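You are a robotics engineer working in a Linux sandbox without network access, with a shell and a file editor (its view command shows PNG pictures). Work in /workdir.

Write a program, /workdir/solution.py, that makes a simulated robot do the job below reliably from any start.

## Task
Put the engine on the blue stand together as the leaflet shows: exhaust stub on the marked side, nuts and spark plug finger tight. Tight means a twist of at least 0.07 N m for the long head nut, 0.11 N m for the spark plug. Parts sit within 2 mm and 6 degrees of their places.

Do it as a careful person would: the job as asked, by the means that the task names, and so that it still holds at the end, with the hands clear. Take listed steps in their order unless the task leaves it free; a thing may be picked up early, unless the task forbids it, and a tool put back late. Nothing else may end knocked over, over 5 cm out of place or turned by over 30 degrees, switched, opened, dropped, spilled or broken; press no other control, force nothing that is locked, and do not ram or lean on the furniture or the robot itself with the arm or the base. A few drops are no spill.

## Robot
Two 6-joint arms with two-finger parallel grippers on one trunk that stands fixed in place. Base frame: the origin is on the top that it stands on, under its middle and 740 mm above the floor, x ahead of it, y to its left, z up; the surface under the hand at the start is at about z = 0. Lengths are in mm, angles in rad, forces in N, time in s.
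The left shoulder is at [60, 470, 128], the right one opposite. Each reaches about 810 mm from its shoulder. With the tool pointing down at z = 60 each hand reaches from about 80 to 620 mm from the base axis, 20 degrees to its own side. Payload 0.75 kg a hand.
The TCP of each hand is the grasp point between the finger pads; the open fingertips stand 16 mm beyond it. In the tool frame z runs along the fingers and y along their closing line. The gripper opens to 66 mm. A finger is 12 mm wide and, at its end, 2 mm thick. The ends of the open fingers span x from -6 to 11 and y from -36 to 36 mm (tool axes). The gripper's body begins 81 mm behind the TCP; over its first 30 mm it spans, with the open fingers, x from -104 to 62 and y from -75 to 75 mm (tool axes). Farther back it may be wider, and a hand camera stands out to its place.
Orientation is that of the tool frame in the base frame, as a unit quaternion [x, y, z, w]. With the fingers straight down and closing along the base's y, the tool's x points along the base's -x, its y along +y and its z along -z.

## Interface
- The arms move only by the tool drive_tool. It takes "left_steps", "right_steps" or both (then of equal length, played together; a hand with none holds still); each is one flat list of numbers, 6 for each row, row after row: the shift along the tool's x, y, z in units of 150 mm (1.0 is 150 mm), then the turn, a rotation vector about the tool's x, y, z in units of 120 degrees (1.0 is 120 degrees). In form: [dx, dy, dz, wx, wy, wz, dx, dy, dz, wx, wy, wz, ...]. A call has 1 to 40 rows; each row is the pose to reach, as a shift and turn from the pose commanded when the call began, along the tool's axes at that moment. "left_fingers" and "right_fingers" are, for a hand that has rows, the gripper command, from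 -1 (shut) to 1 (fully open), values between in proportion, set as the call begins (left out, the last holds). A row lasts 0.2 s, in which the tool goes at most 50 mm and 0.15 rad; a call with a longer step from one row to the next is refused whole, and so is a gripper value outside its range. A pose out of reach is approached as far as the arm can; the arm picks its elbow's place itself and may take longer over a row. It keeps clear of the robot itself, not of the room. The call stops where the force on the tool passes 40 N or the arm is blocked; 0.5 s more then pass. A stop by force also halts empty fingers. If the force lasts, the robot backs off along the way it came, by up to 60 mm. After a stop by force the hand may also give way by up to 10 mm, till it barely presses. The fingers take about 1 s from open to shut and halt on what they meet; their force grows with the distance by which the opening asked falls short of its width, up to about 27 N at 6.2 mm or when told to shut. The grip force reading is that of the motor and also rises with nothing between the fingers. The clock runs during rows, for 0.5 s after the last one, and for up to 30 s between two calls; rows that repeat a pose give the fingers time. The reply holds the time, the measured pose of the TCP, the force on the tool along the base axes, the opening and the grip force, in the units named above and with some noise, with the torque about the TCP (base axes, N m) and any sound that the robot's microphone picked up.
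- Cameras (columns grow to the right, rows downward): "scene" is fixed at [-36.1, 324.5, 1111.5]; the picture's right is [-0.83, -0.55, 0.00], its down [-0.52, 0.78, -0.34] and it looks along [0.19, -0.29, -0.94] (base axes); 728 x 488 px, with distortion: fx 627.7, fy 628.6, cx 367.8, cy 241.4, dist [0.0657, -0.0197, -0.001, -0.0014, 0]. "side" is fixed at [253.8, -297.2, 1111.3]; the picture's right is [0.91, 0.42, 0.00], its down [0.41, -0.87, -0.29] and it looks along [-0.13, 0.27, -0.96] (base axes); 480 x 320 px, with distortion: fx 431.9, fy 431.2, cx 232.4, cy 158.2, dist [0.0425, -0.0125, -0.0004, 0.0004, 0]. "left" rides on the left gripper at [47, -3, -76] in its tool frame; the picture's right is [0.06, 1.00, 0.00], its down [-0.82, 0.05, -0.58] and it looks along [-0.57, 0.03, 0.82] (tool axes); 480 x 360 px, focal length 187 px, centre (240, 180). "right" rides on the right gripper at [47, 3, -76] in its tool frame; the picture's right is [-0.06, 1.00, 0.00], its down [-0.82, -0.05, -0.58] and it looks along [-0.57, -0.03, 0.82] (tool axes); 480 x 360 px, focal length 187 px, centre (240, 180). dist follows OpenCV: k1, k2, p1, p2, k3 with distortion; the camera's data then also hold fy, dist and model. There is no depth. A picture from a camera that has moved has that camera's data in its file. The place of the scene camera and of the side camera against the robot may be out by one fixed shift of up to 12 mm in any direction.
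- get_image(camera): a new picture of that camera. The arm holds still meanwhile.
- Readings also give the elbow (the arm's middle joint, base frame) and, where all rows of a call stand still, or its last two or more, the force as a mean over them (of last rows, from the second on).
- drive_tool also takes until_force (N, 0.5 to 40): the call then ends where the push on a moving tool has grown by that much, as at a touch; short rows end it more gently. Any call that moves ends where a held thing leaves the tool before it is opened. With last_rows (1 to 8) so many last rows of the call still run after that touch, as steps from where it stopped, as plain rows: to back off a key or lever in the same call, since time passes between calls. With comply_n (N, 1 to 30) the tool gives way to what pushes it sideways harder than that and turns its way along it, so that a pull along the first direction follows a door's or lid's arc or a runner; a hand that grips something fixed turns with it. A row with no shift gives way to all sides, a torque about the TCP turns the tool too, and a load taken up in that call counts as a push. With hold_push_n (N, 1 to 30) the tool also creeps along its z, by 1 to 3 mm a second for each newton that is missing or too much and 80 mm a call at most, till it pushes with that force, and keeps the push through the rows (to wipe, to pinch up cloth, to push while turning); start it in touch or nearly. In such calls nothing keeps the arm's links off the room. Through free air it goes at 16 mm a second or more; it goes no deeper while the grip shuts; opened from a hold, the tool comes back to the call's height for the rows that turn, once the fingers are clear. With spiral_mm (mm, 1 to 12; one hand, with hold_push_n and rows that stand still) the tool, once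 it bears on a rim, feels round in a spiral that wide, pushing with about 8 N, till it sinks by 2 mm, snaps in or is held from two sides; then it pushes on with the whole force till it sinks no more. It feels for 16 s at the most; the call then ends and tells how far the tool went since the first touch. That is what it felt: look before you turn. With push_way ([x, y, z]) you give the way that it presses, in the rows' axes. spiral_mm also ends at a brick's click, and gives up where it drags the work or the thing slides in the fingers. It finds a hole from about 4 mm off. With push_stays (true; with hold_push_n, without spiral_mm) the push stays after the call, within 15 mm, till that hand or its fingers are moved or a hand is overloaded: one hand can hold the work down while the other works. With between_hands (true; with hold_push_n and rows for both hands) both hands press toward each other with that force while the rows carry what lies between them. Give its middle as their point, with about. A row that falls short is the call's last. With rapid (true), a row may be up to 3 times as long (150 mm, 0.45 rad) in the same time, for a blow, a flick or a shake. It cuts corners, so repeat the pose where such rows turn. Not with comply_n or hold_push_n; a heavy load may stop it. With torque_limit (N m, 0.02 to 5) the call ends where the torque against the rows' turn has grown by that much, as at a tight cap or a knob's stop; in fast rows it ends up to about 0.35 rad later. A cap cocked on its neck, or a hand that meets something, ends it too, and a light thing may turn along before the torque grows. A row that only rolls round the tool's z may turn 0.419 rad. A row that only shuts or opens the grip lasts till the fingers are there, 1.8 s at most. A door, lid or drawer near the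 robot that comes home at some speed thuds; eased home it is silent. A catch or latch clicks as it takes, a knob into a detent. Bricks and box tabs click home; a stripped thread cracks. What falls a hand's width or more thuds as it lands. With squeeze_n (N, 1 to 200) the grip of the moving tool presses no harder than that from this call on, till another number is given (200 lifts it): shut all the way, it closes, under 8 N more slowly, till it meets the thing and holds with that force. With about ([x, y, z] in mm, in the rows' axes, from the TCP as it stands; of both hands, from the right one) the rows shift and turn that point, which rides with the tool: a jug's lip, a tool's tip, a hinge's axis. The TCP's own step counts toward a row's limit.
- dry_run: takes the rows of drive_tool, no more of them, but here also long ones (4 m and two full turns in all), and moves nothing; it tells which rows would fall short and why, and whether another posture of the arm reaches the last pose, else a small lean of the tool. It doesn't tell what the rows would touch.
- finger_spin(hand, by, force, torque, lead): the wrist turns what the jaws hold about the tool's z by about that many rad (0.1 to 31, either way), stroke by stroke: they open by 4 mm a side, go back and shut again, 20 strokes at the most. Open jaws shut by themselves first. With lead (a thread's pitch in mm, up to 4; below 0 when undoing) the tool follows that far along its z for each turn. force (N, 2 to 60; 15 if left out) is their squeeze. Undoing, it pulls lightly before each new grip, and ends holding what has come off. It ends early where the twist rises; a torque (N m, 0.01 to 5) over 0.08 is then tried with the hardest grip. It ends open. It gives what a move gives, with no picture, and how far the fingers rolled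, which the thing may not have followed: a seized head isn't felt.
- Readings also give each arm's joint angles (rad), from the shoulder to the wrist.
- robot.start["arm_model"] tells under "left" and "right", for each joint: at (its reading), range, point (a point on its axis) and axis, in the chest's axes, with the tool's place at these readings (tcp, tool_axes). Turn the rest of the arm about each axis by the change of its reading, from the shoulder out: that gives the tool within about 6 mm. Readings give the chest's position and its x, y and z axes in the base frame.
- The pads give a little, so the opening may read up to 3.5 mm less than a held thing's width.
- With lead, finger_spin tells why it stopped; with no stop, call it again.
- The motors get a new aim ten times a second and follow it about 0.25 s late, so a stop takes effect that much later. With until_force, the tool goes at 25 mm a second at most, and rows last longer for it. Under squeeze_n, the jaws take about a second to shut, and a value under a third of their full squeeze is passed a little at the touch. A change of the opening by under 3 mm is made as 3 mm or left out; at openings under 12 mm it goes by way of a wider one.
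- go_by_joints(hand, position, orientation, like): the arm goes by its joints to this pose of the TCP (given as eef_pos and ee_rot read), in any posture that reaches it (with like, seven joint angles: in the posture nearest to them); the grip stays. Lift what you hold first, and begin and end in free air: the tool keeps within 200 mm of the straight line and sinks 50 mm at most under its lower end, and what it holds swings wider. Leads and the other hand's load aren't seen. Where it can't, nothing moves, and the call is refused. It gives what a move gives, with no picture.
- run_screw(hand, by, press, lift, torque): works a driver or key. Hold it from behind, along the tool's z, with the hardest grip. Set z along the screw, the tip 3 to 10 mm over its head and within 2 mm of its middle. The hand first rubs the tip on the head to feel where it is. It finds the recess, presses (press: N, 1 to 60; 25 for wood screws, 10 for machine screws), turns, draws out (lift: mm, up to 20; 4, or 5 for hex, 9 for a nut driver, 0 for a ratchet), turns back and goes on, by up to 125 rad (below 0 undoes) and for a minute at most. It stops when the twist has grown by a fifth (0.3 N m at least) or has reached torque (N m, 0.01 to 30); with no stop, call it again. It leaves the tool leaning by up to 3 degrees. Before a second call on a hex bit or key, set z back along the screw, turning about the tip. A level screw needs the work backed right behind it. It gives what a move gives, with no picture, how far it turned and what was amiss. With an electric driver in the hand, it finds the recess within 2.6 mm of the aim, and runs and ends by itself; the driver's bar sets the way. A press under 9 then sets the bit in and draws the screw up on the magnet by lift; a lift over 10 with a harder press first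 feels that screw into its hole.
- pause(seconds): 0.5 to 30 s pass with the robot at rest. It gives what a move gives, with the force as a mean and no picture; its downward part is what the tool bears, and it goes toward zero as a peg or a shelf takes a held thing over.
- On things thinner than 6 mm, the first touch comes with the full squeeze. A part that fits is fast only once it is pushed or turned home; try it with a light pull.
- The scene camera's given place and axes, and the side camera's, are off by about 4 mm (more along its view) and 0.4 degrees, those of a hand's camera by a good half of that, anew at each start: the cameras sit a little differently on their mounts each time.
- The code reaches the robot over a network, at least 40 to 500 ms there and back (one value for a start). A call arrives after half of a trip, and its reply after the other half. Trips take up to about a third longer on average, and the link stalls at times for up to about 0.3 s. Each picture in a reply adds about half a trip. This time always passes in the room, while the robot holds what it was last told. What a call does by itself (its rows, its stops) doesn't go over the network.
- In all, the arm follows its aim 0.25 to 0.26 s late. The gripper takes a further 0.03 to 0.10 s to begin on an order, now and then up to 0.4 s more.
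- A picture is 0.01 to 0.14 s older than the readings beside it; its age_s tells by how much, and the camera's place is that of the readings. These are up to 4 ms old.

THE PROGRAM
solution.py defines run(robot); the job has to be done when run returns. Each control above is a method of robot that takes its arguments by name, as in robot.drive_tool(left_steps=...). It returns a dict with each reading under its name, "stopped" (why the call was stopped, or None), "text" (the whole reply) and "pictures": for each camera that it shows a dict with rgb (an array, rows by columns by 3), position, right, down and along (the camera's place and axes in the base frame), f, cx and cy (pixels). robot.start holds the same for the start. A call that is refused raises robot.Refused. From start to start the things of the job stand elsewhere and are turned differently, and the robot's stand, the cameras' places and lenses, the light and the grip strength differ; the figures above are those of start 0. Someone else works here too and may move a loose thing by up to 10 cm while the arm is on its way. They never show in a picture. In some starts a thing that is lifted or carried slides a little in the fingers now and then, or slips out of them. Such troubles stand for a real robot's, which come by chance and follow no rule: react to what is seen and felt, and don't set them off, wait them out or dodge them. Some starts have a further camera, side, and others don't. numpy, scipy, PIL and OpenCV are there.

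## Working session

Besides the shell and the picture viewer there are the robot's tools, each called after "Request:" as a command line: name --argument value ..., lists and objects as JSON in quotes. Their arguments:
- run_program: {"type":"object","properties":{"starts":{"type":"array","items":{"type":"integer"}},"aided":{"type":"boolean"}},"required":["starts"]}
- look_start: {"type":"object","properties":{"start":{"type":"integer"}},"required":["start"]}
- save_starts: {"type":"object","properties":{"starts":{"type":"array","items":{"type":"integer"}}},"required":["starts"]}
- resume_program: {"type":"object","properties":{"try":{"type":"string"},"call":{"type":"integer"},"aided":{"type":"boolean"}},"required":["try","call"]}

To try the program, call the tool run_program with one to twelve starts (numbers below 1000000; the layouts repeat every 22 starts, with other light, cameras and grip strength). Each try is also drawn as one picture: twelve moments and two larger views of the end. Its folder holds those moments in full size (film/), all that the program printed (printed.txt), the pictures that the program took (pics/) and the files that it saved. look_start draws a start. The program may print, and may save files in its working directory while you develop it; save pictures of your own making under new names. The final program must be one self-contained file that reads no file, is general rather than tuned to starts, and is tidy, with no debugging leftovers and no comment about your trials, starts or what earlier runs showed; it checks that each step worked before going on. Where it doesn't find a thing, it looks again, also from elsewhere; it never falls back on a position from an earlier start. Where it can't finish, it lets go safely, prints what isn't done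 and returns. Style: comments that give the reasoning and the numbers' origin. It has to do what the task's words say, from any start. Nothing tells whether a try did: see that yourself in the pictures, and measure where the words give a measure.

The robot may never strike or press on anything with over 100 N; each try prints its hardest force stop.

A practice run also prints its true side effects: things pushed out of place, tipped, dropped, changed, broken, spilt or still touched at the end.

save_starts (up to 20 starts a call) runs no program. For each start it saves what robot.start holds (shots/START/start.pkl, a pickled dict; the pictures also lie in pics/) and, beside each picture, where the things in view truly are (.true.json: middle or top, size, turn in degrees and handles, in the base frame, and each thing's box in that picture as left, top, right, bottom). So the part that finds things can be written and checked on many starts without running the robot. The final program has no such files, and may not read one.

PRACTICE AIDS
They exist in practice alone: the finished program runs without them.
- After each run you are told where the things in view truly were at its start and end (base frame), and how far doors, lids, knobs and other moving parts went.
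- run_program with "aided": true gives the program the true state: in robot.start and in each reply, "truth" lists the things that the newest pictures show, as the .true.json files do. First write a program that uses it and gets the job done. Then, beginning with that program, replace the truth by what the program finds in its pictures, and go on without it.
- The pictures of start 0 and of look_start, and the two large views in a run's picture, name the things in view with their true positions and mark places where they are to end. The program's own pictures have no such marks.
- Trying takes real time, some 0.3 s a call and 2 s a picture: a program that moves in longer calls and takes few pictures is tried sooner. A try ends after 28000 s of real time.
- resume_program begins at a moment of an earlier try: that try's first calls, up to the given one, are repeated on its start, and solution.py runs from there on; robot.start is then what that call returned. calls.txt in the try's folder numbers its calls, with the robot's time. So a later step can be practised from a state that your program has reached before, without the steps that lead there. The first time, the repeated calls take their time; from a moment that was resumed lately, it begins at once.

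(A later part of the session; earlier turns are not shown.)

```bash
cd /workdir; cat src/90_job.py
```

```text
# ------------------------------------------------------------------ the job

class Job:
    """Works through the leaflet; after any trouble it takes stock and goes on from there."""

    def __init__(self, robot):
        self.robot = robot
        self.world = World({side: Arm(robot, side) for side in SIDES})
        self.hands = {side: Hand(self.world, side) for side in SIDES}
        self.scout = Scout(robot, self.world, self.hands)
        self.calibrated, self.fitted, self.tight = set(), {}, set()
        self.homes, self.lost, self.failed = {}, {}, []
        self.failures, self.attempts = collections.Counter(), collections.Counter()

    def use(self, hand):
        """Clear the other arm away; with both at home, check that nothing has been moved."""
        if any(other.away() for other in self.hands.values() if other is not hand):
            self.scout.compare(self.scout.overview())

    def calibrate(self, hand):
        self.use(hand)
        self.scout.calibrate(hand)
        self.calibrated.add(hand.side)

    def plans(self, names, seats, grips=GRIPS):
        for hand, name in itertools.product(self.hands.values(), names if seats else ()):
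            for grip in grips[kind(name)]:
                yield from Planner(hand, name, seats, grip).plans()

    def merit(self, plan):
        """Grips that have failed before count less."""
        return plan.merit - 1.5 * sum((old.name, old.hand) == (plan.name, plan.hand) and gap(old.hold, plan.hold)[1] < 25
                                      for old in self.failed)

    def best(self, names, seat):
        return max(self.plans(names, [seat]), key=self.merit, default=None)

    def detour(self, name, goals, grips, least=-math.inf):
        """The best plan that lays a part on the bench, so that a next one of more than the least merit brings it to a goal."""
        world, place = self.world, self.world.where(name)
        plans = sorted(self.plans([name], bench_seats(world, name), grips), key=self.merit, reverse=True)
        kept, tried = (world.parent[name], world.value[name]), set()
        try:
            for plan in plans:
                if plan.seat not in tried and len(tried) < 250:
                    tried.add(plan.seat)
                    world.parent[name], world.value[name] = 'bench', fallen(kind(name), plan.place)
                    if grips is TURNS and lean(plan.place) < 45 or any(self.merit(onward) > least for onward in self.plans([name], goals, grips)):
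                        return plan
        finally:
            world.parent[name], world.value[name] = kept
        # From upside down, any quarter turn helps.
        return next((plan for plan in plans if lean(plan.place) < lean(place) - 45), None)

    def rescue(self, name, seat):
        """If no one grip brings a part to its seat, it goes by way of its old place or of the bench."""
        world = self.world
        if name in TURNS and lean(world.where(name)) > 30:
            return self.detour(name, [goal for goal in bench_seats(world, name) if lean(goal.place) < 45], TURNS)
        for goal in [seat] if name in TURNS else [seat, self.homes[name]]:
            plan = self.best([name], goal)
            if not plan and seat.kind in LENGTHS and lean(world.where(name)) > 45:
                world.put(name, 'bench', world.where(name) @ shift(0, 0, LENGTHS[seat.kind]) @ FLIPPED, spread(1.5, 3))
                plan = self.best([name], goal)
            if plan and self.merit(plan) == plan.merit:
                return plan
        plan = self.best([name], seat)
        return self.detour(name, [seat], GRIPS, plan.merit if plan else -math.inf) or plan

    def plan(self, seat):
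        """What lies astray goes first."""
        world = self.world
        waiting = [name for name in world.things() if kind(name) == seat.kind and name not in self.fitted.values()]
        for name in waiting:
            home = self.homes.setdefault(name, present_seat(world, name))
            if name in TURNS or world.parent[name] != home.base or max(gap(world.value[name], home.place)) > 15:
                if plan := self.rescue(name, seat):
                    return plan
        return self.best([name for name in waiting if lean(world.where(name)) < 30], seat)

    def fit(self, seat):
        world = self.world
        if seat.kind == 'cylinder' and world.parent['cylinder'] == 'bench' and lean(world.where('cylinder')) < 30:
            self.scout.orient()
        plan = self.plan(seat)
        if plan is None:
            raise Trouble(f'no hand reaches both the {seat.kind} and its place')
        trace('plan', plan.name, plan.hand.side, plan.seat.base, plan.place[:3, 3], 'lean %.0f drop %.1f merit %.2f slant %.0f %.0f' % (lean(plan.place), plan.drop, plan.merit, lean(world.where(plan.name) @ plan.hold @ DOWN), lean(plan.place @ plan.hold @ DOWN)), plan.grip.spot)
        self.use(plan.hand)
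        fitting = Fitting(plan)
        try:
            sure = fitting.run()
        except Trouble as trouble:
            # A part that has been moved, or has slipped, tells nothing against the usual grip.
            if fitting.stray or fitting.tumbled or fitting.returned or not isinstance(trouble, Lost):
                self.failed.append(plan)
            raise
        if plan.seat.base == 'bench':
            spot = apply(world.where(plan.name), body(seat.kind)[1]) * (1, 1, 0)
            if not (sure := self.scout.inspect(plan.name, spot)):
                self.lost[plan.name] = spot[:2]
        if not sure:
            raise Lost(plan.name)
        if plan.seat is seat:
            self.fitted[seat] = plan.name

    def lies_at(self, name, seat):
        """Whether a part has fallen into a seat or, if it is a wide one, onto the studs' tops."""
        sigma = spread((.6, .6, 1.5), (1, 1, 17 if seat.kind in THREADS else 1))
        return (self.scout.confirm(name, seat.base, shift(0, 0, seat.loose) @ seat.place, sigma, spread((.7, .7, 7), (4, 4, 2)))
                or name in WIDE and seat.base == 'crankcase' and self.scout.confirm(
                    name, seat.base, shift(0, 0, seat.entry) @ seat.place, spread((7, 7, 1), (1.5, 1.5, 8)), spread((4, 4, 4), (9, 9, 4))))

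    def find(self, name):
        """A part that left the fingers near a seat is sought there first, then by its colour, then in the other seats."""
        world, scout = self.world, self.scout
        if kind(name) not in PAINT or name not in self.lost:
            return scout.search(name)
        step = next((step for step in STEPS if any(seat not in self.fitted for seat in step)), [])
        seats = [seat for seat in step if seat.kind == kind(name) and seat not in self.fitted]

        def way(seat):
            return math.dist(self.lost[name], (world.where(seat.base) @ seat.place)[:2, 3])

        # Only a small part bounces far.
        seats = [seat for seat in seats if way(seat) < 100] if name in STANDING else sorted([*seats, self.homes[name]], key=way)
        if not (any(self.lies_at(name, seat) for seat in seats if way(seat) < 60) or scout.hunt(name, self.lost[name])
                or any(self.lies_at(name, seat) for seat in seats if way(seat) >= 60)):
            if name not in STANDING:
                raise Lost(name)
            scout.search(name)
        del self.lost[name]
        for seat in seats:
            T = inv(world.where(seat.base) @ seat.place) @ world.where(name)
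            square = abs(wrap(heading(T), GRIPS[seat.kind][0].period)) < 8 and lean(T) < 25
            # What hangs on its studs is taken again if it is heavy; else the next part pushes it home.
            if square and math.hypot(*T[:2, 3]) < 4 and T[2, 3] < (2.5 if name in STANDING else seat.entry - 1):
                if world.parent[name] != seat.base:
                    world.put(name, seat.base, shift(0, 0, seat.loose) @ seat.place, spread(1, (1, 1, 17)))
                self.fitted.update({seat: name} if seat in step else {})

    def screw(self, seat):
        screwing = Screwing(self.world, self.hands.values(), self.fitted[seat], seat)
        trace('stance', screwing.hand.side, round(lean(screwing.slant)), screwing.first, screwing.last)
        self.use(screwing.hand)
        screwing.run()
        self.tight.add(seat)

    def tasks(self):
        """What is still to do, in order: words, action, and what it acts on."""
        for name in dict.fromkeys([*STANDING, *self.lost]):
            # The leaflet matters only as a thing to keep off.
            if not self.world.known(name) and not (name == 'leaflet' and self.failures[name]):
                yield f'find the {kind(name)}', self.find, name
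        for side, hand in self.hands.items():
            if side not in self.calibrated:
                yield f'look at the engine with the {side} hand', self.calibrate, hand
        for step in STEPS:
            yield from ((f'put on a {seat.kind}', self.fit, seat) for seat in step if seat not in self.fitted)
            yield from ((f'tighten a {seat.kind}', self.screw, seat) for seat in step if seat.kind in THREADS and seat not in self.tight)

    def take_stock(self, trouble):
        """Let go, rise clear, and strike out what can no longer be relied on."""
        world = self.world
        gone = [trouble.name] if isinstance(trouble, Lost) else []
        for name in gone + [name for side in SIDES for name in world.carried_by(side)]:
            if world.known(name):
                self.lost[name] = world.where(name)[:2, 3]
            world.forget(name)
            self.fitted = {seat: other for seat, other in self.fitted.items() if other != name}
        for hand in self.hands.values():
            if hand.away():
                hand.arm.fingers(max(20, hand.arm.width + 8 * hand.arm.gripping()), relax=True)
                hand.back_off()

    def work(self):
        while task := next(self.tasks(), None):
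            words, action, what = task
            try:
                action(what)
            except (Trouble, self.robot.Refused) as trouble:
                print(f'Could not {words}: {trouble}.')
                self.take_stock(trouble)
                self.failures[what] += 1
            self.attempts[what] += 1
            # Setting a tumbled part upright takes several rounds, and it may slip more than once.
            if self.failures[what] > (2 if action == self.find else 5) or self.attempts[what] > 12:
                break


def run(robot):
    job = Job(robot)
    job.scout.survey()
    job.work()
    for hand in job.hands.values():
        with contextlib.suppress(Trouble, robot.Refused):
            hand.go_home()
    left = [words for words, _, _ in job.tasks()]
    print('Not done: ' + '; '.join(left) + '.' if left else 'The engine is together.')
```

```bash
cd /workdir; cat src/80_fit.py src/85_screw.py
```

```text
# ------------------------------------------------------------------ putting a part on

class Fitting:
    """Brings one part from where it waits to its seat."""

    def __init__(self, plan):
        self.plan, self.name, self.grip, self.part = plan, plan.name, plan.grip, plan.seat.kind
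        self.hand, self.arm, self.world = plan.hand, plan.hand.arm, plan.hand.world
        self.origin, self.stray = present_seat(self.world, self.name), is_stray(self.world, self.name)
        self.loose = self.origin.base if self.origin.base in ('board', 'rest') else self.name
        self.pinch, self.tumbled, self.returned = self.grip.width, self.grip not in GRIPS[self.part], False

    def grasp(self):
        return self.world.where(self.name) @ self.plan.hold

    def spy(self, mm):
        """Find the waiting part, and first what it lies on, which may have been nudged by mm."""
        world, hand, load = self.world, self.hand, self.world.carried_by(self.loose)
        world.loosen(self.loose, level_spread(world.where(self.loose), mm, mm))
        hand.snap()
        share = hand.see(self.loose, load, jump=level_spread(world.where(self.loose), 6, 5))
        # A small or tumbled part shows too few edges to be called missing here; the fingers will tell.
        if share < .4 and not self.stray and not self.tumbled:
            raise Lost(self.loose)
        if self.name != self.loose:
            hand.see(self.name)

    def take(self):
        world, hand, grip = self.world, self.hand, self.grip
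        self.arm.fingers(grip.width + grip.spare)
        hand.go(shift(0, 0, headroom(world, self.name)) @ grip.before(self.grasp()))
        self.spy(1.5)
        hand.slide(shift(0, 0, 15) @ grip.before(self.grasp()))
        self.spy(.3)
        for _ in range(5):
            # On the run along the fingers, all joints come to move the way that they end.
            goal = self.grasp()
            path = [shift(0, 0, h) @ grip.before(goal) for h in (8, 5, 2)]
            path += [goal @ shift(0, 0, -d) for d in (*np.arange(grip.run, 5, -4), 5, 3, 1.5, 0)]
            if self.stray or self.tumbled or self.name == 'head':
                # Here the fingertips go down till they touch.
                hand.follow(path + [shift(0, 0, -4 * self.stray) @ goal], until_force=8, free=False)
            elif not hand.follow(path) and self.arm.stopped != 'out of reach':
                raise Trouble(f'the hand was stopped on its way to the {self.part}')
            self.spy(1.5)
            miss = apply(inv(self.grasp()) @ hand.tool(), grip.pad) - grip.pad
            trace('take miss', miss)
            if self.stray:
                # Having touched the top, the fingers are as low as they can get.
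                down = hand.tool()[2, :3]
                miss = miss - down * np.clip(miss @ down, -4, 4)
            if (abs(miss) < np.add((2.2, 2.5, 1.8), self.tumbled)).all():
                break
            hand.slide(grip.before(hand.tool()), free=False)
            hand.lift(12)
            self.spy(1)
        else:
            raise Trouble(f'the fingers did not get round the {self.part}')
        self.arm.fingers(0)
        self.pinch = self.arm.width
        if not self.held():
            raise Lost(self.name)
        # The pads give, so the opening reads up to 3.5 mm less than the part's width; a tilted finger in a round hole makes it more.
        if not -3.5 < self.pinch - grip.width < (grip.spare / 2 if grip.heavy else 3) + 3 * self.tumbled:
            raise Trouble(f'the fingers shut to {self.pinch} mm, which is not the {self.part}')
        world.follow()
        # A hexagon that was taken by its corners rolls onto its flats.
        world.hand_over(self.name, hand.side, spread(1.2, (3, 3, 15) if self.stray else 2))
        hand.look(self.name, 'bench')

    def held(self):
        return self.arm.width > self.grip.width / 3

    def offset(self):
        """How far the part is from its place, in the axes of the seat's base."""
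        return (inv(self.world.where(self.plan.seat.base)) @ self.world.where(self.name))[:3, 3] - self.plan.place[:3, 3]

    def height(self):
        return self.offset()[2]

    def aside(self):
        return math.hypot(*self.offset()[:2])

    def goal(self, height=0.):
        """The tool's pose that holds the part so far over its seat."""
        return self.world.where(self.plan.seat.base) @ shift(0, 0, height) @ self.plan.place @ inv(self.world.value[self.name])

    def look(self, **options):
        return self.hand.look(self.name, self.plan.seat.base, **options)

    def watch(self, mm=.3, degrees=1.5):
        """Follow the held part, which may have moved so much in the fingers, or slid much farther."""
        if not self.held():
            raise Lost(self.name)
        # Between the pads it slides mostly along its own axis, and swings about the closing line (y).
        hold = inv(self.world.value[self.name])
        pinch = upright(*apply(hold, self.grip.pad), math.degrees(math.atan2(-hold[0, 1], hold[1, 1])))
        self.world.loosen(self.name, scatter(spread((.6 * mm, .3 * mm, mm), (degrees / 2, degrees, degrees / 2)), pinch))
        if (share := self.look(jump=scatter(spread((1.2, .4, 3.5), (3, 7, 3)), pinch))) < .5 and self.grip.heavy:
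            # A wrong pose still finds about 0.3 of its edges.
            self.find_swing(max(.35, share + .1))

    def find_swing(self, least):
        """A heavy part may swing far about the closing line; try all such swings in the last picture."""
        world, hand = self.world, self.hand
        mount, pinch = world.value[hand.camera], inv(world.value[self.name]) @ shift(*self.grip.pad)
        ways, covers = scatter(spread(1.5, (2, 4, 2)), pinch), world.covers(hand.camera, [self.name])
        shape = world.shape(self.name).thinned(700)
        swings = [inv(mount) @ shift(*self.grip.pad) @ turn('y', angle) @ inv(pinch) for angle in range(-50, 51, 10)]
        T, share, _ = max((hand.view.find(shape, T, ways @ ways.T, covers) for T in swings), key=lambda fit: fit[1])
        trace('swing', least, share, lean(world.where(self.name)), lean(hand.tool() @ mount @ T))
        if share > least:
            world.put(self.name, hand.side, mount @ T, ways / 2)
            hand.see(self.name)

    def replan(self):
        """After a slide in the fingers, the planned pose of the tool may be out of reach or collide."""
        hold = inv(self.world.value[self.name])
        if max(np.divide(gap(hold @ shift(*self.grip.pad), self.plan.hold @ shift(*self.grip.pad)), (3.5, 6))) < 1:
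            return False
        plans = list(Planner(self.hand, self.name, [self.plan.seat], self.grip).onward(hold))
        if not plans and self.plan.seat.base == 'bench':
            plans = Planner(self.hand, self.name, bench_seats(self.world, self.name), self.grip).onward(hold)
        plan = max(plans, key=lambda plan: plan.merit, default=None)
        trace('replan', untwist(inv(self.plan.hold) @ hold) / spread(1, 1), plan and plan.drop)
        if plan is None:
            raise Trouble(f'the {self.part} has slid too far in the fingers')
        self.plan = plan
        return True

    def rise(self):
        """Straight up, off the pin or the studs."""
        x, y, z = (inv(self.world.where('crankcase')) @ self.world.where(self.name))[:3, 3]
        if math.hypot(x, y) < 60 and z > -20:
            self.hand.lift(max(1, STUD_TOP + 18 - z), free=False)
        else:
            self.hand.lift(40)

    def carry(self):
        self.rise()
        self.watch(.4, 2)
        if self.grip.heavy and not min(self.pinch, self.grip.width) - 1.5 < self.arm.width < self.pinch + 1.5:
            raise Trouble(f'the {self.part} is slipping')
        self.replan()
        for _ in range(3):
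            self.hand.go(self.goal(self.plan.seat.hover))
            self.watch(1, 3)
            if not self.replan():
                break

    def press(self, poses):
        """Where the arm is stiff, a few millimetres past a touch would press hard."""
        self.hand.follow(poses, free=False, until_force=20)
        self.watch(.5, 3)

    def wiggle(self, height, radius):
        """Go round twice while pressing on, which frees the joints and lets the chamfers guide the part."""
        ring = [shift(radius * math.cos(a), radius * math.sin(a)) for a in np.arange(16) * math.pi / 4]
        self.press([way @ self.goal(height) for way in ring + [np.eye(4)]])
        trace('wiggle', self.offset(), self.arm.force)

    def line_up(self):
        """Come to rest just over the entry; the joints are most exact after a short run in one way."""
        entry = self.plan.seat.entry
        for allowed in (1.8, 2.2, 2.6, 3):
            self.hand.slide(self.goal(entry + 13), free=False)
            self.hand.sink(self.goal(entry), (10, 7, 4.5))
            self.watch()
            trace('over', self.offset() - (0, 0, entry))
            if self.aside() < allowed:
                return
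        raise Trouble(f'the {self.part} could not be lined up')

    def caught(self):
        """A light pull: a part that doesn't come up has caught on its stud or thread."""
        before = self.height()
        self.hand.lift(9, free=False)
        trace('pull', before, self.height(), self.arm.force)
        return self.height() < before + 2.5

    def set_on(self):
        """Bring the part down through the seat's entry."""
        entry, press = self.plan.seat.entry, self.grip.press
        # The studs' chamfers are 2 mm long.
        inside = entry - np.clip(entry - self.plan.drop - 1.5, 2.3, 3.2)
        for _ in range(5):
            if self.replan():
                self.carry()
            self.line_up()
            self.press([self.goal(entry + h) for h in (3.5, 2.5, 1.6, .9, .2, -.5, -1.2, -2, -3, -4.5, -6)])
            trace('after', self.offset() - (0, 0, entry), self.arm.force)
            for depth, radius in ((3 + press / 2, 1.2), (press, 2.2)):
                if self.height() > inside:
                    self.wiggle(entry - depth, radius)
            if self.height() <= inside and self.aside() < 2.5 or self.caught():
                return
        raise Trouble(f'the {self.part} did not go on')

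    def lower(self):
        """Down the studs, 30 mm between looks; what sticks on the way is wiggled."""
        drop, stalls = self.plan.drop, 0
        while (height := self.height()) > drop + 1.5 and stalls < 3:
            aim = max(drop, height - 30)
            self.hand.sink(self.goal(), np.linspace(height, aim, 2 + int((height - aim) / 5))[1:], free=False, until_force=14)
            self.watch()
            trace('lower', aim, self.offset(), self.arm.force)
            if self.height() > height - 1.5:
                # A light part that sits on its stud finds the rest of the way best by itself.
                if not self.grip.heavy or self.height() < drop + 3:
                    return
                stalls += 1
                self.wiggle(self.height() - self.grip.press, .8 * stalls)

    def let_go(self):
        """Open and rise clear; gives whether the part is sure to lie in its place."""
        world, hand, seat, height = self.world, self.hand, self.plan.seat, self.height()
        clear = hand.tool()[2, 3] + seat.hover - height
        self.arm.fingers(self.grip.width + self.grip.spare, relax=True)
        world.put(self.name, seat.base, shift(0, 0, seat.loose) @ self.plan.place, spread((.5, .5, 1.5), (1, 1, 4 if seat.loose else 1)))
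        share = self.look()
        hand.slide(hand.tool() @ shift(0, 0, -7), free=False)
        hand.lift(max(10, clear - hand.tool()[2, 3]))
        share = max(share, self.look())
        trace('clear', self.offset(), share)
        # A light part that has gone well down its stud can't have left it, even if it is hidden now.
        return not self.grip.heavy and height < seat.entry - 15 or share >= enough(self.name) and seat.holds(world.value[self.name])

    def lay_down(self):
        """On the bench it goes by touch; where the part then lies is for the cameras to find."""
        world, hand = self.world, self.hand
        # If there is no way to the place, it is set down where it hangs.
        with contextlib.suppress(Trouble):
            for _ in range(1 + self.grip.heavy):
                if self.grip.heavy:
                    self.watch(1, 3)
                    self.replan()
                hand.go(self.goal(self.plan.seat.hover))
        height = max(0, world.height(self.name, apply(world.where(self.name), SHAPES[self.part].skin)))
        heights = [*np.arange(height - 8, 17, -8), *np.arange(min(16, height), -9 if self.grip.heavy else -3, -2)]
        hand.sink(shift(0, 0, -height) @ hand.tool(), heights, free=False, until_force=8)
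        self.arm.fingers(self.arm.width + self.grip.spare, relax=True)
        world.hand_over(self.name, 'bench', spread(3, 3))
        hand.slide(self.grip.before(hand.tool()), pace=4, free=False)
        hand.lift(40, free=False)

    def put_back(self):
        """Set the part down where it was taken from."""
        if self.aside() < 10:
            self.rise()
        self.plan, self.returned = dataclasses.replace(self.plan, seat=self.origin, place=self.origin.place, drop=0), True
        if self.origin.base == 'bench':
            self.lay_down()
            raise Lost(self.name)
        self.hand.go(self.goal(self.origin.hover))
        with contextlib.suppress(Trouble):
            self.set_on()
        if not self.let_go():
            raise Lost(self.name)

    def run(self):
        """Gives whether the part is sure to lie in its place."""
        self.take()
        if self.plan.seat.base == 'bench':
            self.rise()
            self.lay_down()
            return False
        try:
            self.carry()
            self.set_on()
        except Trouble:
            if not self.held():
                raise Lost(self.name) from None
            self.put_back()
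            raise
        # What leaves the fingers now slides down the stud by itself.
        with contextlib.suppress(Lost):
            self.lower()
        return self.let_go()


# ------------------------------------------------------------------ screwing

@dataclasses.dataclass
class Thread:
    flats: float
    spot: float       # the height on the part that the fingertips come down to
    opening: float    # leaves 3.5 mm a side round the hexagon's corners
    pitch: float
    tight: float      # N m, from the task
    square: float     # the heading, from the tool's, at which the jaws shut narrowest on it


THREADS = {'nut': Thread(11, 5, 20, 1., .07, 30), 'plug': Thread(20.8, 22.5, 30, 1.25, .11, 0)}


def leaning(way, degrees):
    return turn('z', way) @ turn('y', degrees) @ turn('z', -way)


class Screwing:
    """Turns a nut or the plug, which stands on its thread, by strokes of the last joint."""

    def __init__(self, world, hands, name, seat):
        self.world, self.name, self.seat, self.thread = world, name, seat, THREADS[seat.kind]
        stances = [stance for hand in hands for stance in self.stances(hand)]
        if not stances:
            raise Trouble(f'no hand can turn the {seat.kind}')
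        _, self.hand, self.slant, self.first, self.last = max(stances, key=lambda stance: stance[0])
        self.arm, self.misses = self.hand.arm, 0
        # Jaws that lean across the hexagon wedge on it, which feels like a twist: 0.1 N m at 15 degrees and full squeeze.
        self.wedges = lean(self.slant) > 5

    def height(self):
        return (inv(self.world.where('crankcase') @ self.seat.place) @ self.world.where(self.name))[2, 3]

    def reading(self, hand, slant, rolled, rise=0., pad=0.):
        """Joint readings with the fingertips beside the part, pad mm off the tool's axis along its x."""
        spot = shift(*apply(self.world.where(self.name), (0, 0, self.thread.spot + rise))) @ slant @ DOWN
        sign = SIDES[hand.side]
        spot = spot @ turn('z', rolled - sign * hand.reading(spot @ shift(0, 0, -16))[5])
        return np.r_[hand.reading(spot @ shift(-pad, 0, -16))[:5], sign * rolled]

    def stances(self, hand):
        """Merit, hand, slant of the tool and range of the roll, for the least slants that are in reach.

        Near the robot the shoulder can't swing in far enough, so the tool has to lean.
        """
        room, found = hand.room(self.thread.opening, skip=[self.name, *SIDES]), []
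        rolls = np.arange(-170, 171, 10)
        for degrees, way in [(0, 0), *itertools.product(range(2, 25, 2), range(0, 360, 45))]:
            slant = leaning(way, degrees)
            ends = [self.reading(hand, slant, 0, rise) for rise in (-self.height(), 25)]
            if min(map(slack, ends)) < .7 or ends[1][2] < 32:
                continue
            free = [min(room.at(np.r_[q[:5], SIDES[hand.side] * r]) - due for q, due in zip(ends, (0, 8))) > 0 for r in rolls]
            spans = [[r for r, _ in span] for clear, span in itertools.groupby(zip(rolls, free), lambda f: f[1]) if clear]
            span = max(spans, key=len, default=[0])
            if span[-1] - span[0] >= 110:
                merit = (span[-1] - span[0]) / 100 - degrees / 6 + min(2., (ends[0][2] - 25) / 15) + hand.away() / 2
                found.append((merit, hand, slant, span[0], span[-1]))
            if len(found) > 12:
                break
        return found

    def rolled(self):
        return SIDES[self.hand.side] * self.arm.q[5]

    def askew(self):
        """The roll that would lay the pads on two flats."""
        return wrap(self.thread.square - heading(inv(self.hand.tool() @ DOWN) @ self.world.where(self.name)), 60)

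    def start(self):
        """The earliest roll at which the pads lie on two flats, with 10 degrees in hand for a correction."""
        return self.first + 10 + (self.rolled() + self.askew() - self.first - 10) % 60

    def look(self, degrees=5.):
        self.world.loosen(self.name, spread((.1, .1, .3), (.4, .4, degrees)))
        return self.hand.look(self.name, jump=spread((.3, .3, 2), (2, 2, 20)))

    def come(self, rise, pad=0.):
        q = self.reading(self.hand, self.slant, self.rolled() + self.askew(), rise, pad)
        self.arm.drive(paced(self.hand.side, [self.arm.q, q], 4, 4))

    def centre(self, pad=0., allowed=2.):
        """Turning on the spot keeps the hand's place only roughly, and the part sinks as it turns."""
        for _ in range(4):
            miss = apply(inv(self.hand.tool()) @ self.world.where(self.name), (0, 0, self.thread.spot)) - (pad, 0, 16)
            trace('   centre', miss, 'askew %.1f height %.2f' % (self.askew(), self.height()))
            if (abs(miss) < (2, allowed, 2)).all() and abs(self.askew()) < 6:
                return
            if math.hypot(*miss[:2]) > 6:
                # The part may no longer be between the fingers.
                self.hand.lift(25, free=False)
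                self.come(22, pad)
                self.look(0)
            self.come(0, pad)
            self.look(0)

    def approach(self, degrees):
        """From over the part, whose turn is known to within so many degrees, down round its hexagon."""
        self.look(degrees)
        self.arm.roll(self.start() - self.rolled())
        for rise in (22, 0):
            self.come(rise)
            self.look(0)

    def pinched(self):
        return self.arm.width > self.thread.flats - 3.5

    def missed(self):
        """The fingers have shut on something thinner than the hexagon."""
        self.arm.fingers(self.thread.opening)
        self.misses += 1
        if self.misses > 2 or self.look(20) < .3:
            raise Lost(self.name)
        return False

    def stroke(self, caught):
        """One stroke; gives whether the twist ended it."""
        # Until the thread has caught, a sideways pull makes the part climb off: aim well and press it on.
        self.centre(allowed=2 if caught else 1.2)
        self.arm.fingers(0, relax=True, squeeze=9 if self.wedges else 200)
        if not self.pinched():
            return self.missed()
        if not caught:
            self.hand.lift(-2.5, free=False)
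        # The stop comes a quarter of a second late, so go slowly where the seat may be near. A hard twist
        # would squeeze the hexagon out over the pads' edge; the last of it is left to tighten().
        pace, before = 23 if self.height() > 1.5 else 10, self.hand.tool()
        got = self.arm.roll(self.last - self.rolled(), pace, torque_limit=.9 * self.thread.tight + .04 * self.wedges)
        stopped = bool(self.arm.stopped) or -self.arm.twist > self.thread.tight + .07
        trace('   stroke %.0f twist %.2f width %.1f' % (got, self.arm.twist, self.arm.width), stopped)
        self.arm.fingers(self.thread.opening, relax=True)
        self.world.nudge(self.name, spread((0, 0, -got / 360 * self.thread.pitch), (0, 0, -got)))
        if math.dist(before[:2, 3], self.hand.tool()[:2, 3]) > 3.5:
            # The fingers have ridden off the hexagon by more than their room, and would strike it on the way back.
            self.hand.lift(25, free=False)
            self.approach(20)
            return True
        return stopped

    def square_up(self):
        """Lean only about the closing line, and as little as is in reach, so that the pads lie flat on the hexagon."""
        room, part = self.hand.room(self.thread.opening, skip=[self.name, *SIDES]), self.world.where(self.name)
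        for degrees, flat in itertools.product(sorted(range(-28, 29, 2), key=abs), range(0, 360, 60)):
            # The twist will have built up some 8 degrees into the turn.
            way = heading(part) - self.thread.square + flat
            slant = leaning(way - 8, degrees)
            q = self.hand.reading(shift(*apply(part, (0, 0, self.thread.spot))) @ slant @ turn('z', way) @ DOWN @ shift(-3.5, 0, -16))
            roll = SIDES[self.hand.side] * q[5]
            if slack(q) > .7 and room.at(q) > 0 and self.first + 10 < roll < self.last - 30:
                self.arm.roll(roll - self.rolled())
                self.slant = slant
                return self.come(0, 3.5)

    def tighten(self):
        """Turn on in small steps, measuring the twist; gives it, less the wrist's own friction."""
        if self.wedges:
            self.square_up()
        self.arm.roll(-8)
        idle = np.mean([self.step(2) for _ in range(4)])
        self.look(0)
        # With the hexagon in the middle of the pads, both of them bear on a corner.
        self.centre(pad=3.5)
        self.arm.fingers(0, relax=True)
        # Single readings scatter by 0.03 N m, so the mean of four counts.
        twists = [0, 0, 0]
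        while len(twists) < 15 and np.mean(twists[-4:]) < 1.7 * self.thread.tight:
            if not self.pinched():
                return self.missed()
            twists.append(self.step(2) - idle)
        trace('   tighten idle %.3f' % idle, np.array(twists), self.arm.width)
        self.arm.fingers(self.thread.opening, relax=True)
        self.world.nudge(self.name, spread(0, (0, 0, 3 - len(twists))))
        return np.mean(twists[-4:])

    def step(self, degrees):
        self.arm.roll(degrees)
        return -self.arm.twist

    def finish(self):
        """Tighten again while the part drags but lacks a safe margin; gives the hardest twist."""
        twists = []
        for _ in range(4):
            twists.append(self.tighten())
            self.look(10)
            trace('   twist %.3f height %.2f' % (twists[-1], self.height()))
            if not .3 < twists[-1] / self.thread.tight < 1.5:
                break
        return max(twists)

    def run(self):
        self.arm.fingers(self.thread.opening)
        self.hand.travel(self.reading(self.hand, self.slant, self.first + 30, 35))
        self.approach(8)
        low = early = jammed = 0
        for count in range(30):
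            stopped = self.stroke(caught=count > 1 or self.height() < self.seat.loose - 2)
            if stopped:
                self.look(20)
            self.arm.roll(self.start() - self.rolled())
            self.look()
            # Weak fingers may slip before the stop's twist is reached; then the part just stays low.
            low += self.height() < .4
            # Well over its seat, one stop may be the wrist's own friction.
            early = (early + 1) * stopped
            if stopped and (self.height() < 1.3 or early > 1) or low > 2:
                twist = self.finish()
                jammed += twist > 1.25 * self.thread.tight
                if self.height() < 1.3 and twist > 1.25 * self.thread.tight:
                    self.come(35)
                    return
                if jammed > 1 or low > 7:
                    break
        raise Trouble(f'the {self.seat.kind} did not come tight')
```

```bash
cd /workdir; cat src/70_grips.py; cat dev/chaos1.py; ls runs | grep 038
```

```text
# ------------------------------------------------------------------ grips

@dataclasses.dataclass
class Grip:
    """How a part is pinched. The tool may tilt about the closing line without spoiling the pinch."""
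    spot: tuple                    # the middle of the pinch, in the part's frame turned by one of the yaws
    width: float
    yaws: range                    # of the closing line, from the part's y
    period: int                    # the part fits its place again after this turn
    spare: float = 10.             # the fingers open this much wider
    pad: tuple = (4.2, 0, 12)      # the point of the pads that meets the spot: 4 mm in from the tips
    tilts: range = range(-45, 41, 5)
    fuss: float = 1 / 60           # the merit that each degree of tilt costs
    heavy: bool = False            # it has to be set down; a light part may slide down its stud by itself
    press: float = 11.             # how far the soft arm may be sent past a touch: about 1 N for each mm
    face: tuple = ('z', 0)         # turns the spot's frame, for a pinch from elsewhere than the top
    run: float = 7.                # the last of the way in goes along the fingers

    def holds(self):
        """The tool's possible poses in the part's frame."""
        for yaw, flip, tilt in itertools.product(self.yaws, (0, 180) if any(self.spot[:2]) else (0,), self.tilts):
            spot = turn('z', yaw) @ turn(*self.face) @ shift(*self.spot)
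            yield spot @ turn('z', flip) @ turn('y', tilt) @ DOWN @ shift(*np.negative(self.pad))

    def before(self, T):
        """Where the tool comes straight down, to end at T."""
        return T @ shift(0, 0, -self.run)


# Gaskets, cylinder and head are about as wide as the open jaws or wider, so one finger goes into their
# middle hole. A fingertip just fits the head's plug hole, if it stands nearly upright.
GRIPS = {
    'dowel': [Grip((0, 0, 9), 9.4, range(0, 360, 15), 15)],
    'base gasket': [Grip((0, 28.05, .75), 7.9, range(90, 360, 180), 90, press=6)],
    'cylinder': [Grip((0, 33, 78), 26, range(0, 360, 180), 360, spare=12, pad=(3, 0, 4), fuss=1 / 40, heavy=True)],
    'head gasket': [Grip((0, 26.25, .75), 11.5, range(90, 360, 180), 90, press=6)],
    'head': [Grip((0, (side + 4.4) / 2, 21), side - 4.4, range(yaw, 360, 180), 180, spare=7,
                  tilts=range(-25, 11, 5), fuss=1 / 10, heavy=True, press=8) for side, yaw in ((35, 90), (46, 0))],
    'washer': [Grip((0, 0, 1), 14.1, range(0, 360, 15), 15)],
    'nut': [Grip((0, 0, 12), 11, range(30, 360, 60), 15)],
    # On the plug, the jaws shut narrowest along the line of its visible corners.
    'plug': [Grip((0, 0, 27), 20.8, range(0, 360, 60), 15, tilts=range(-55, 46, 5))],
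}
# A tumbled cylinder or head is set upright by quarter turns on the bench. The cylinder is tipped onto its side by its
# spigot, swung round by its stub or fins, and stood up by its wall. The head is stood on edge by its hole, and then laid
# over by a pinch across its thickness.
TURNS = {
    'cylinder': [Grip((0, 0, -4), 44.4, range(0, 360, 90), 360, spare=14, tilts=range(-30, 31, 10), heavy=True, face=('y', 180), run=14),
                 Grip((-22, 0, 48), 20, range(270, 360, 90), 360, spare=14, tilts=range(-40, 41, 10), heavy=True, face=('y', 90), run=18)]
    + [Grip((0, 55.5, level), 45, yaws, 360, spare=12, tilts=range(-most, most + 1, 10), heavy=True, face=('x', 90), run=18)
       for level, yaws, most in ((35, range(90, 360, 180), 0), (42, range(180, 360, 180), 20))]
    + [Grip((0, (side + 20) / 2, 78), side - 20, range(yaw, 360, 180), 360, spare=14, pad=(3, 0, 2), tilts=range(-40, 41, 5), heavy=True, run=28)
       for side, yaw in ((35, 90), (46, 0))],
    'head': [dataclasses.replace(grip, spot=(0, grip.spot[1], -1), period=360, face=('y', 180), run=15) for grip in GRIPS['head']]
    + [Grip((0, 11, side - 10), 22, range(yaw, 360, 180), 360, spare=14, tilts=range(-30, 31, 10), heavy=True, face=('x', 90), run=28)
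       for side, yaw in ((35, 90), (46, 0))],
}
# These go over all four studs.
WIDE = ('base gasket', 'cylinder', 'head gasket', 'head')
# These are the same at both ends, so either end may go down.
LENGTHS = {'dowel': 15., 'nut': 19.5}


@dataclasses.dataclass(eq=False)
class Seat:
    """Where a kind of part belongs on some base; the heights count from that place."""
    kind: str
    base: str
    place: np.ndarray
    hover: float    # where it can be carried in
    entry: float    # where it first meets the base
    loose: float    # where it stays when let go: a threaded part stands on its first thread

    def holds(self, T):
        """Whether a part at T lies in this seat, as far as pictures can tell."""
        return math.dist(T[:3, 3], self.place[:3, 3] + (0, 0, self.loose)) < 2.5


def present_seat(world, name):
    """The seat that a waiting part is in. The board's pins stand 5 mm into the parts, the plug 12.5 mm in its socket."""
    entry = 12.5 if kind(name) == 'plug' and world.parent[name] == 'board' else 5
    return Seat(kind(name), world.parent[name], world.value[name], entry + 25, entry, 0)


def seat_at(part, x, y, z, meets=STUD_TOP, yaw=0, loose=0.):
    return Seat(part, 'crankcase', upright(x, y, z, yaw), max(STUD_TOP, meets) + 18 - z, meets - z, loose)


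GASKET = 1.25
CYLINDER_TOP = GASKET - SPIGOT + CYLINDER_HEIGHT
HEAD_TOP = CYLINDER_TOP + GASKET + HEAD_HEIGHT
# The leaflet's steps 2 to 9. Turned by -90 degrees, the cylinder has its stub over the mark,
# and the head's fins run as in the view from above. STUDS goes crosswise.
STEPS = [[seat_at('dowel', x, y, -6.5) for x, y in DOWEL_STUDS],
         [seat_at('base gasket', 0, 0, 0)],
         [seat_at('cylinder', 0, 0, GASKET - SPIGOT, STUD_TOP - SPIGOT, -90)],
         [seat_at('head gasket', 0, 0, CYLINDER_TOP)],
         [seat_at('head', 0, 0, CYLINDER_TOP + GASKET, yaw=-90)],
         [seat_at('washer', x, y, HEAD_TOP) for x, y in STUDS],
         [seat_at('nut', x, y, HEAD_TOP + 2, loose=5.5) for x, y in STUDS],
         [seat_at('plug', 0, 0, HEAD_TOP - 12, HEAD_TOP - 1.5, loose=6.2)]]


@dataclasses.dataclass
class Plan:
    name: str
    hand: Hand
    grip: Grip
    hold: np.ndarray    # the tool in the part's frame
    seat: Seat
    place: np.ndarray   # the part in the frame of the seat's base
    drop: float         # the height at which it has to be let go
    merit: float


def is_stray(world, name):
    """A small part that lies loose, off its pin or rest."""
    return world.parent[name] == 'bench' and name not in ('cylinder', 'head')


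# A hand can't lay these down flat, so it lets go where they are past their balance.
TIPPED = {'cylinder': [turn('y', 112), turn('y', -112), turn('x', -112)], 'head': [turn('x', 35), turn('y', 35)]}


def laid(part, x, y, R):
    """A part's pose when it touches the bench, turned by R, with its middle over x, y."""
    points, middle, _ = body(part)
    return shift(x, y, -apply(R, points - middle)[:, 2].min()) @ R @ shift(*-middle)


def fallen(part, T):
    """About where a part comes to lie if it is let go at T."""
    up = max((R[2, :3] for R in RESTING.get(part, [np.eye(4)])), key=lambda up: up @ T[2, :3])
    R = T[:3, :3] @ twist([0, 0, 0, *np.cross(up, T[2, :3]) / np.sinc(math.acos(min(1, up @ T[2, :3])) / math.pi)])[:3, :3]
    return laid(part, *apply(T, body(part)[1])[:2], pose(R=R))


def bench_seats(world, name):
    """The free places of the bench, in each of the ways in which a part may be laid down there."""
    part, solids = kind(name), stacked(world.covers('bench', [name, *SIDES]))
    rests = [R for R in RESTING.get(part, [np.eye(4)])[:4] + TIPPED.get(part, []) if lean(R) < min(120, lean(world.where(name)) + 20)]
    places = [laid(part, x, y, turn('z', yaw) @ rest) for x in range(110, 480, 60) for y in range(-420, 421, 60)
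              if distance([(x, y, 6)], solids) > .6 * body(part)[2] + 15 for rest in rests for yaw in range(0, 360, 30)]
    return [Seat(part, 'bench', T, 40, 7, 0) for T in places
            if min(distance(apply(U, SHAPES[part].skin), solids) for U in (T, fallen(part, T))) > 12]


def headroom(world, name):
    """At 80 mm the fingers pass over whatever may have been pushed near since the last look. Up on the engine, reach is short."""
    return 80 if world.where(name)[2, 3] < DECK / 2 else 30


class Planner:
    """Weighs the ways in which one hand can bring a part to one of some seats with one grip."""

    def __init__(self, hand, name, seats, grip):
        self.hand, self.name, self.seats, self.grip = hand, name, seats, grip
        self.base, self.engine = hand.world.where(seats[0].base), hand.world.where('crankcase')
        self.room = hand.room(grip.width + grip.spare, skip=[name, *SIDES], laden=False)
        self.fingers = gripper_shape(grip.width).placed(inv(hand.world.value[hand.camera]))
        self.weighed = {}

    def ease(self, T, heights, due=3.):
        """At most 1: the least of the joints' slack and the clearance along a rise, each by its due."""
        worst = 1.
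        for h in heights:
            q = self.hand.reading(shift(0, 0, h) @ T)
            if (worst := min(worst, slack(q) / 3)) <= 0 or (worst := min(worst, (self.room.at(q) - .9) / due)) <= 0:
                break
        return worst

    def placing(self, seat, T):
        """Merit and drop, if the tool were at T with the part seated."""
        drop = seat.entry - 4
        merit = self.ease(T, (drop, seat.entry, seat.hover))
        if merit <= 0:
            return -math.inf, 0
        if seat.base == 'bench':
            return self.laying(seat, T), 0
        while drop > seat.loose:
            q = self.hand.reading(shift(0, 0, max(seat.loose, drop - 2)) @ T)
            if slack(q) < .75 or self.room.at(q) < (1.6 if self.grip.heavy else 5):
                break
            drop = max(seat.loose, drop - 2)
        over = shift(0, 0, seat.entry) @ T
        # A nearly stretched arm holds its height poorly.
        bent = min(1.5, (self.hand.reading(over)[2] - 22) / 25)
        return merit + bent + self.hand.shows(over, 'crankcase', self.engine, self.fingers) - drop / 50, drop

    def laying(self, seat, T):
        """On the bench, the nearer to upright and the shorter the way, the better."""
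        ease = self.ease(self.grip.before(T), (3, 40))
        if ease <= 0:
            return -math.inf
        way = gap(seat.place, self.hand.world.where(self.name))[0]
        # A heavy part swings about the closing line unless its middle hangs under that line.
        lever = abs(np.cross(T[:3, 1], apply(seat.place, body(seat.kind)[1]) - apply(T, self.grip.pad))[2]) * self.grip.heavy
        return ease - lean(seat.place) / 20 - way / 300 - lever / 12 - self.cramp(T) - lean(T @ DOWN) / 90

    def onward(self, hold, merit=0.):
        """The plans for a part that is held so."""
        for seat in self.seats:
            for spin in range(0, 360, 360 if seat.base == 'bench' else self.grip.period):
                place = seat.place @ turn('z', spin)
                T = self.base @ place @ hold
                key = seat, T.round(1).tobytes()
                if key not in self.weighed:
                    self.weighed[key] = self.placing(seat, T)
                more, drop = self.weighed[key]
                if more > -math.inf:
                    yield Plan(self.name, self.hand, self.grip, hold, seat, place, drop, merit + more)

    def stray_holds(self, part):
        """A dropped part lies right on a top, so the fingertips go down to that top and no farther.

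        If it lies on its side, the tool tilts far toward one end, so that it can later stand the part up.
        """
        grip, world = self.grip, self.hand.world
        if lean(part) > 45:
            grip = dataclasses.replace(grip, yaws=range(0, 360, 10), tilts=[*range(-90, -44, 5), *range(45, 91, 5)])
        elif grip.period == 90:
            grip = dataclasses.replace(grip, yaws=range(0, 360, 90))
        for hold in grip.holds():
            T, spot = part @ hold, apply(part @ hold, grip.pad)
            if abs(T[2, 1]) < .52:
                level = spot[2] - world.height(self.name, [spot])
                T = shift(0, 0, max(0, level + .2 - apply(T, gripper_shape(grip.width).skin)[:, 2].min())) @ T
                # Of a tilted fingertip, only the lower corner reaches a flat part.
                if apply(inv(T), spot)[2] > 15.5:
                    corner = min(apply(T, [(0, 0, 15.8), (8.3, 0, 15.8)]), key=lambda point: point[2])
                    T = shift(*(spot - corner)[:2]) @ T
                yield inv(part) @ T

    def cramp(self, T):
        """0 to 1: the robot ends a move where the gripper comes within about 90 mm of the axis of an arm's foot."""
        x, y, z = apply(T, gripper_shape(0).skin).T
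        return float(np.clip(10 - np.hypot(x - 60, abs(y) - 470)[z < 175].min(initial=100) / 10, 0, 1))

    def plans(self):
        part, top = self.hand.world.where(self.name), headroom(self.hand.world, self.name)
        stray = is_stray(self.hand.world, self.name)
        for hold in self.stray_holds(part) if stray else self.grip.holds():
            before = self.grip.before(part @ hold)
            # Higher up, the hand is less exact, and only the gripper's body can be near something.
            taking = min(self.ease(part @ hold, (3 * stray, 15)), self.ease(before, (15,)), self.ease(before, (top / 2, top), top / 8))
            if taking > 0:
                # With a sloping closing line, the upper fingertip gets less far round a dropped part.
                taking -= self.cramp(part @ hold) + lean(part @ hold @ DOWN) * self.grip.fuss + 4 * stray * abs((part @ hold)[2, 1])
                yield from self.onward(hold, taking)
PLAN = {
 202: [('cylinder', .6)],
 203: [('cylinder', .7)],
 205: [('cylinder', .8)],
 207: [('cylinder', .4)],
 209: [('cylinder', .55)],
 212: [('cylinder', .65)],
 220: [('washer', .1), ('nut', .5), ('plug', .3)],
 221: [('washer', .4), ('nut', .15), ('plug', .7)],
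 222: [('washer', .7), ('nut', .8), ('plug', .1)],
 236: [('washer', .25), ('nut', .65), ('plug', .9)],
}
038_start202
038_start203
038_start205
038_start207
038_start209
038_start212
038_start220
038_start221
038_start222
038_start226
038_start231
038_start236
```

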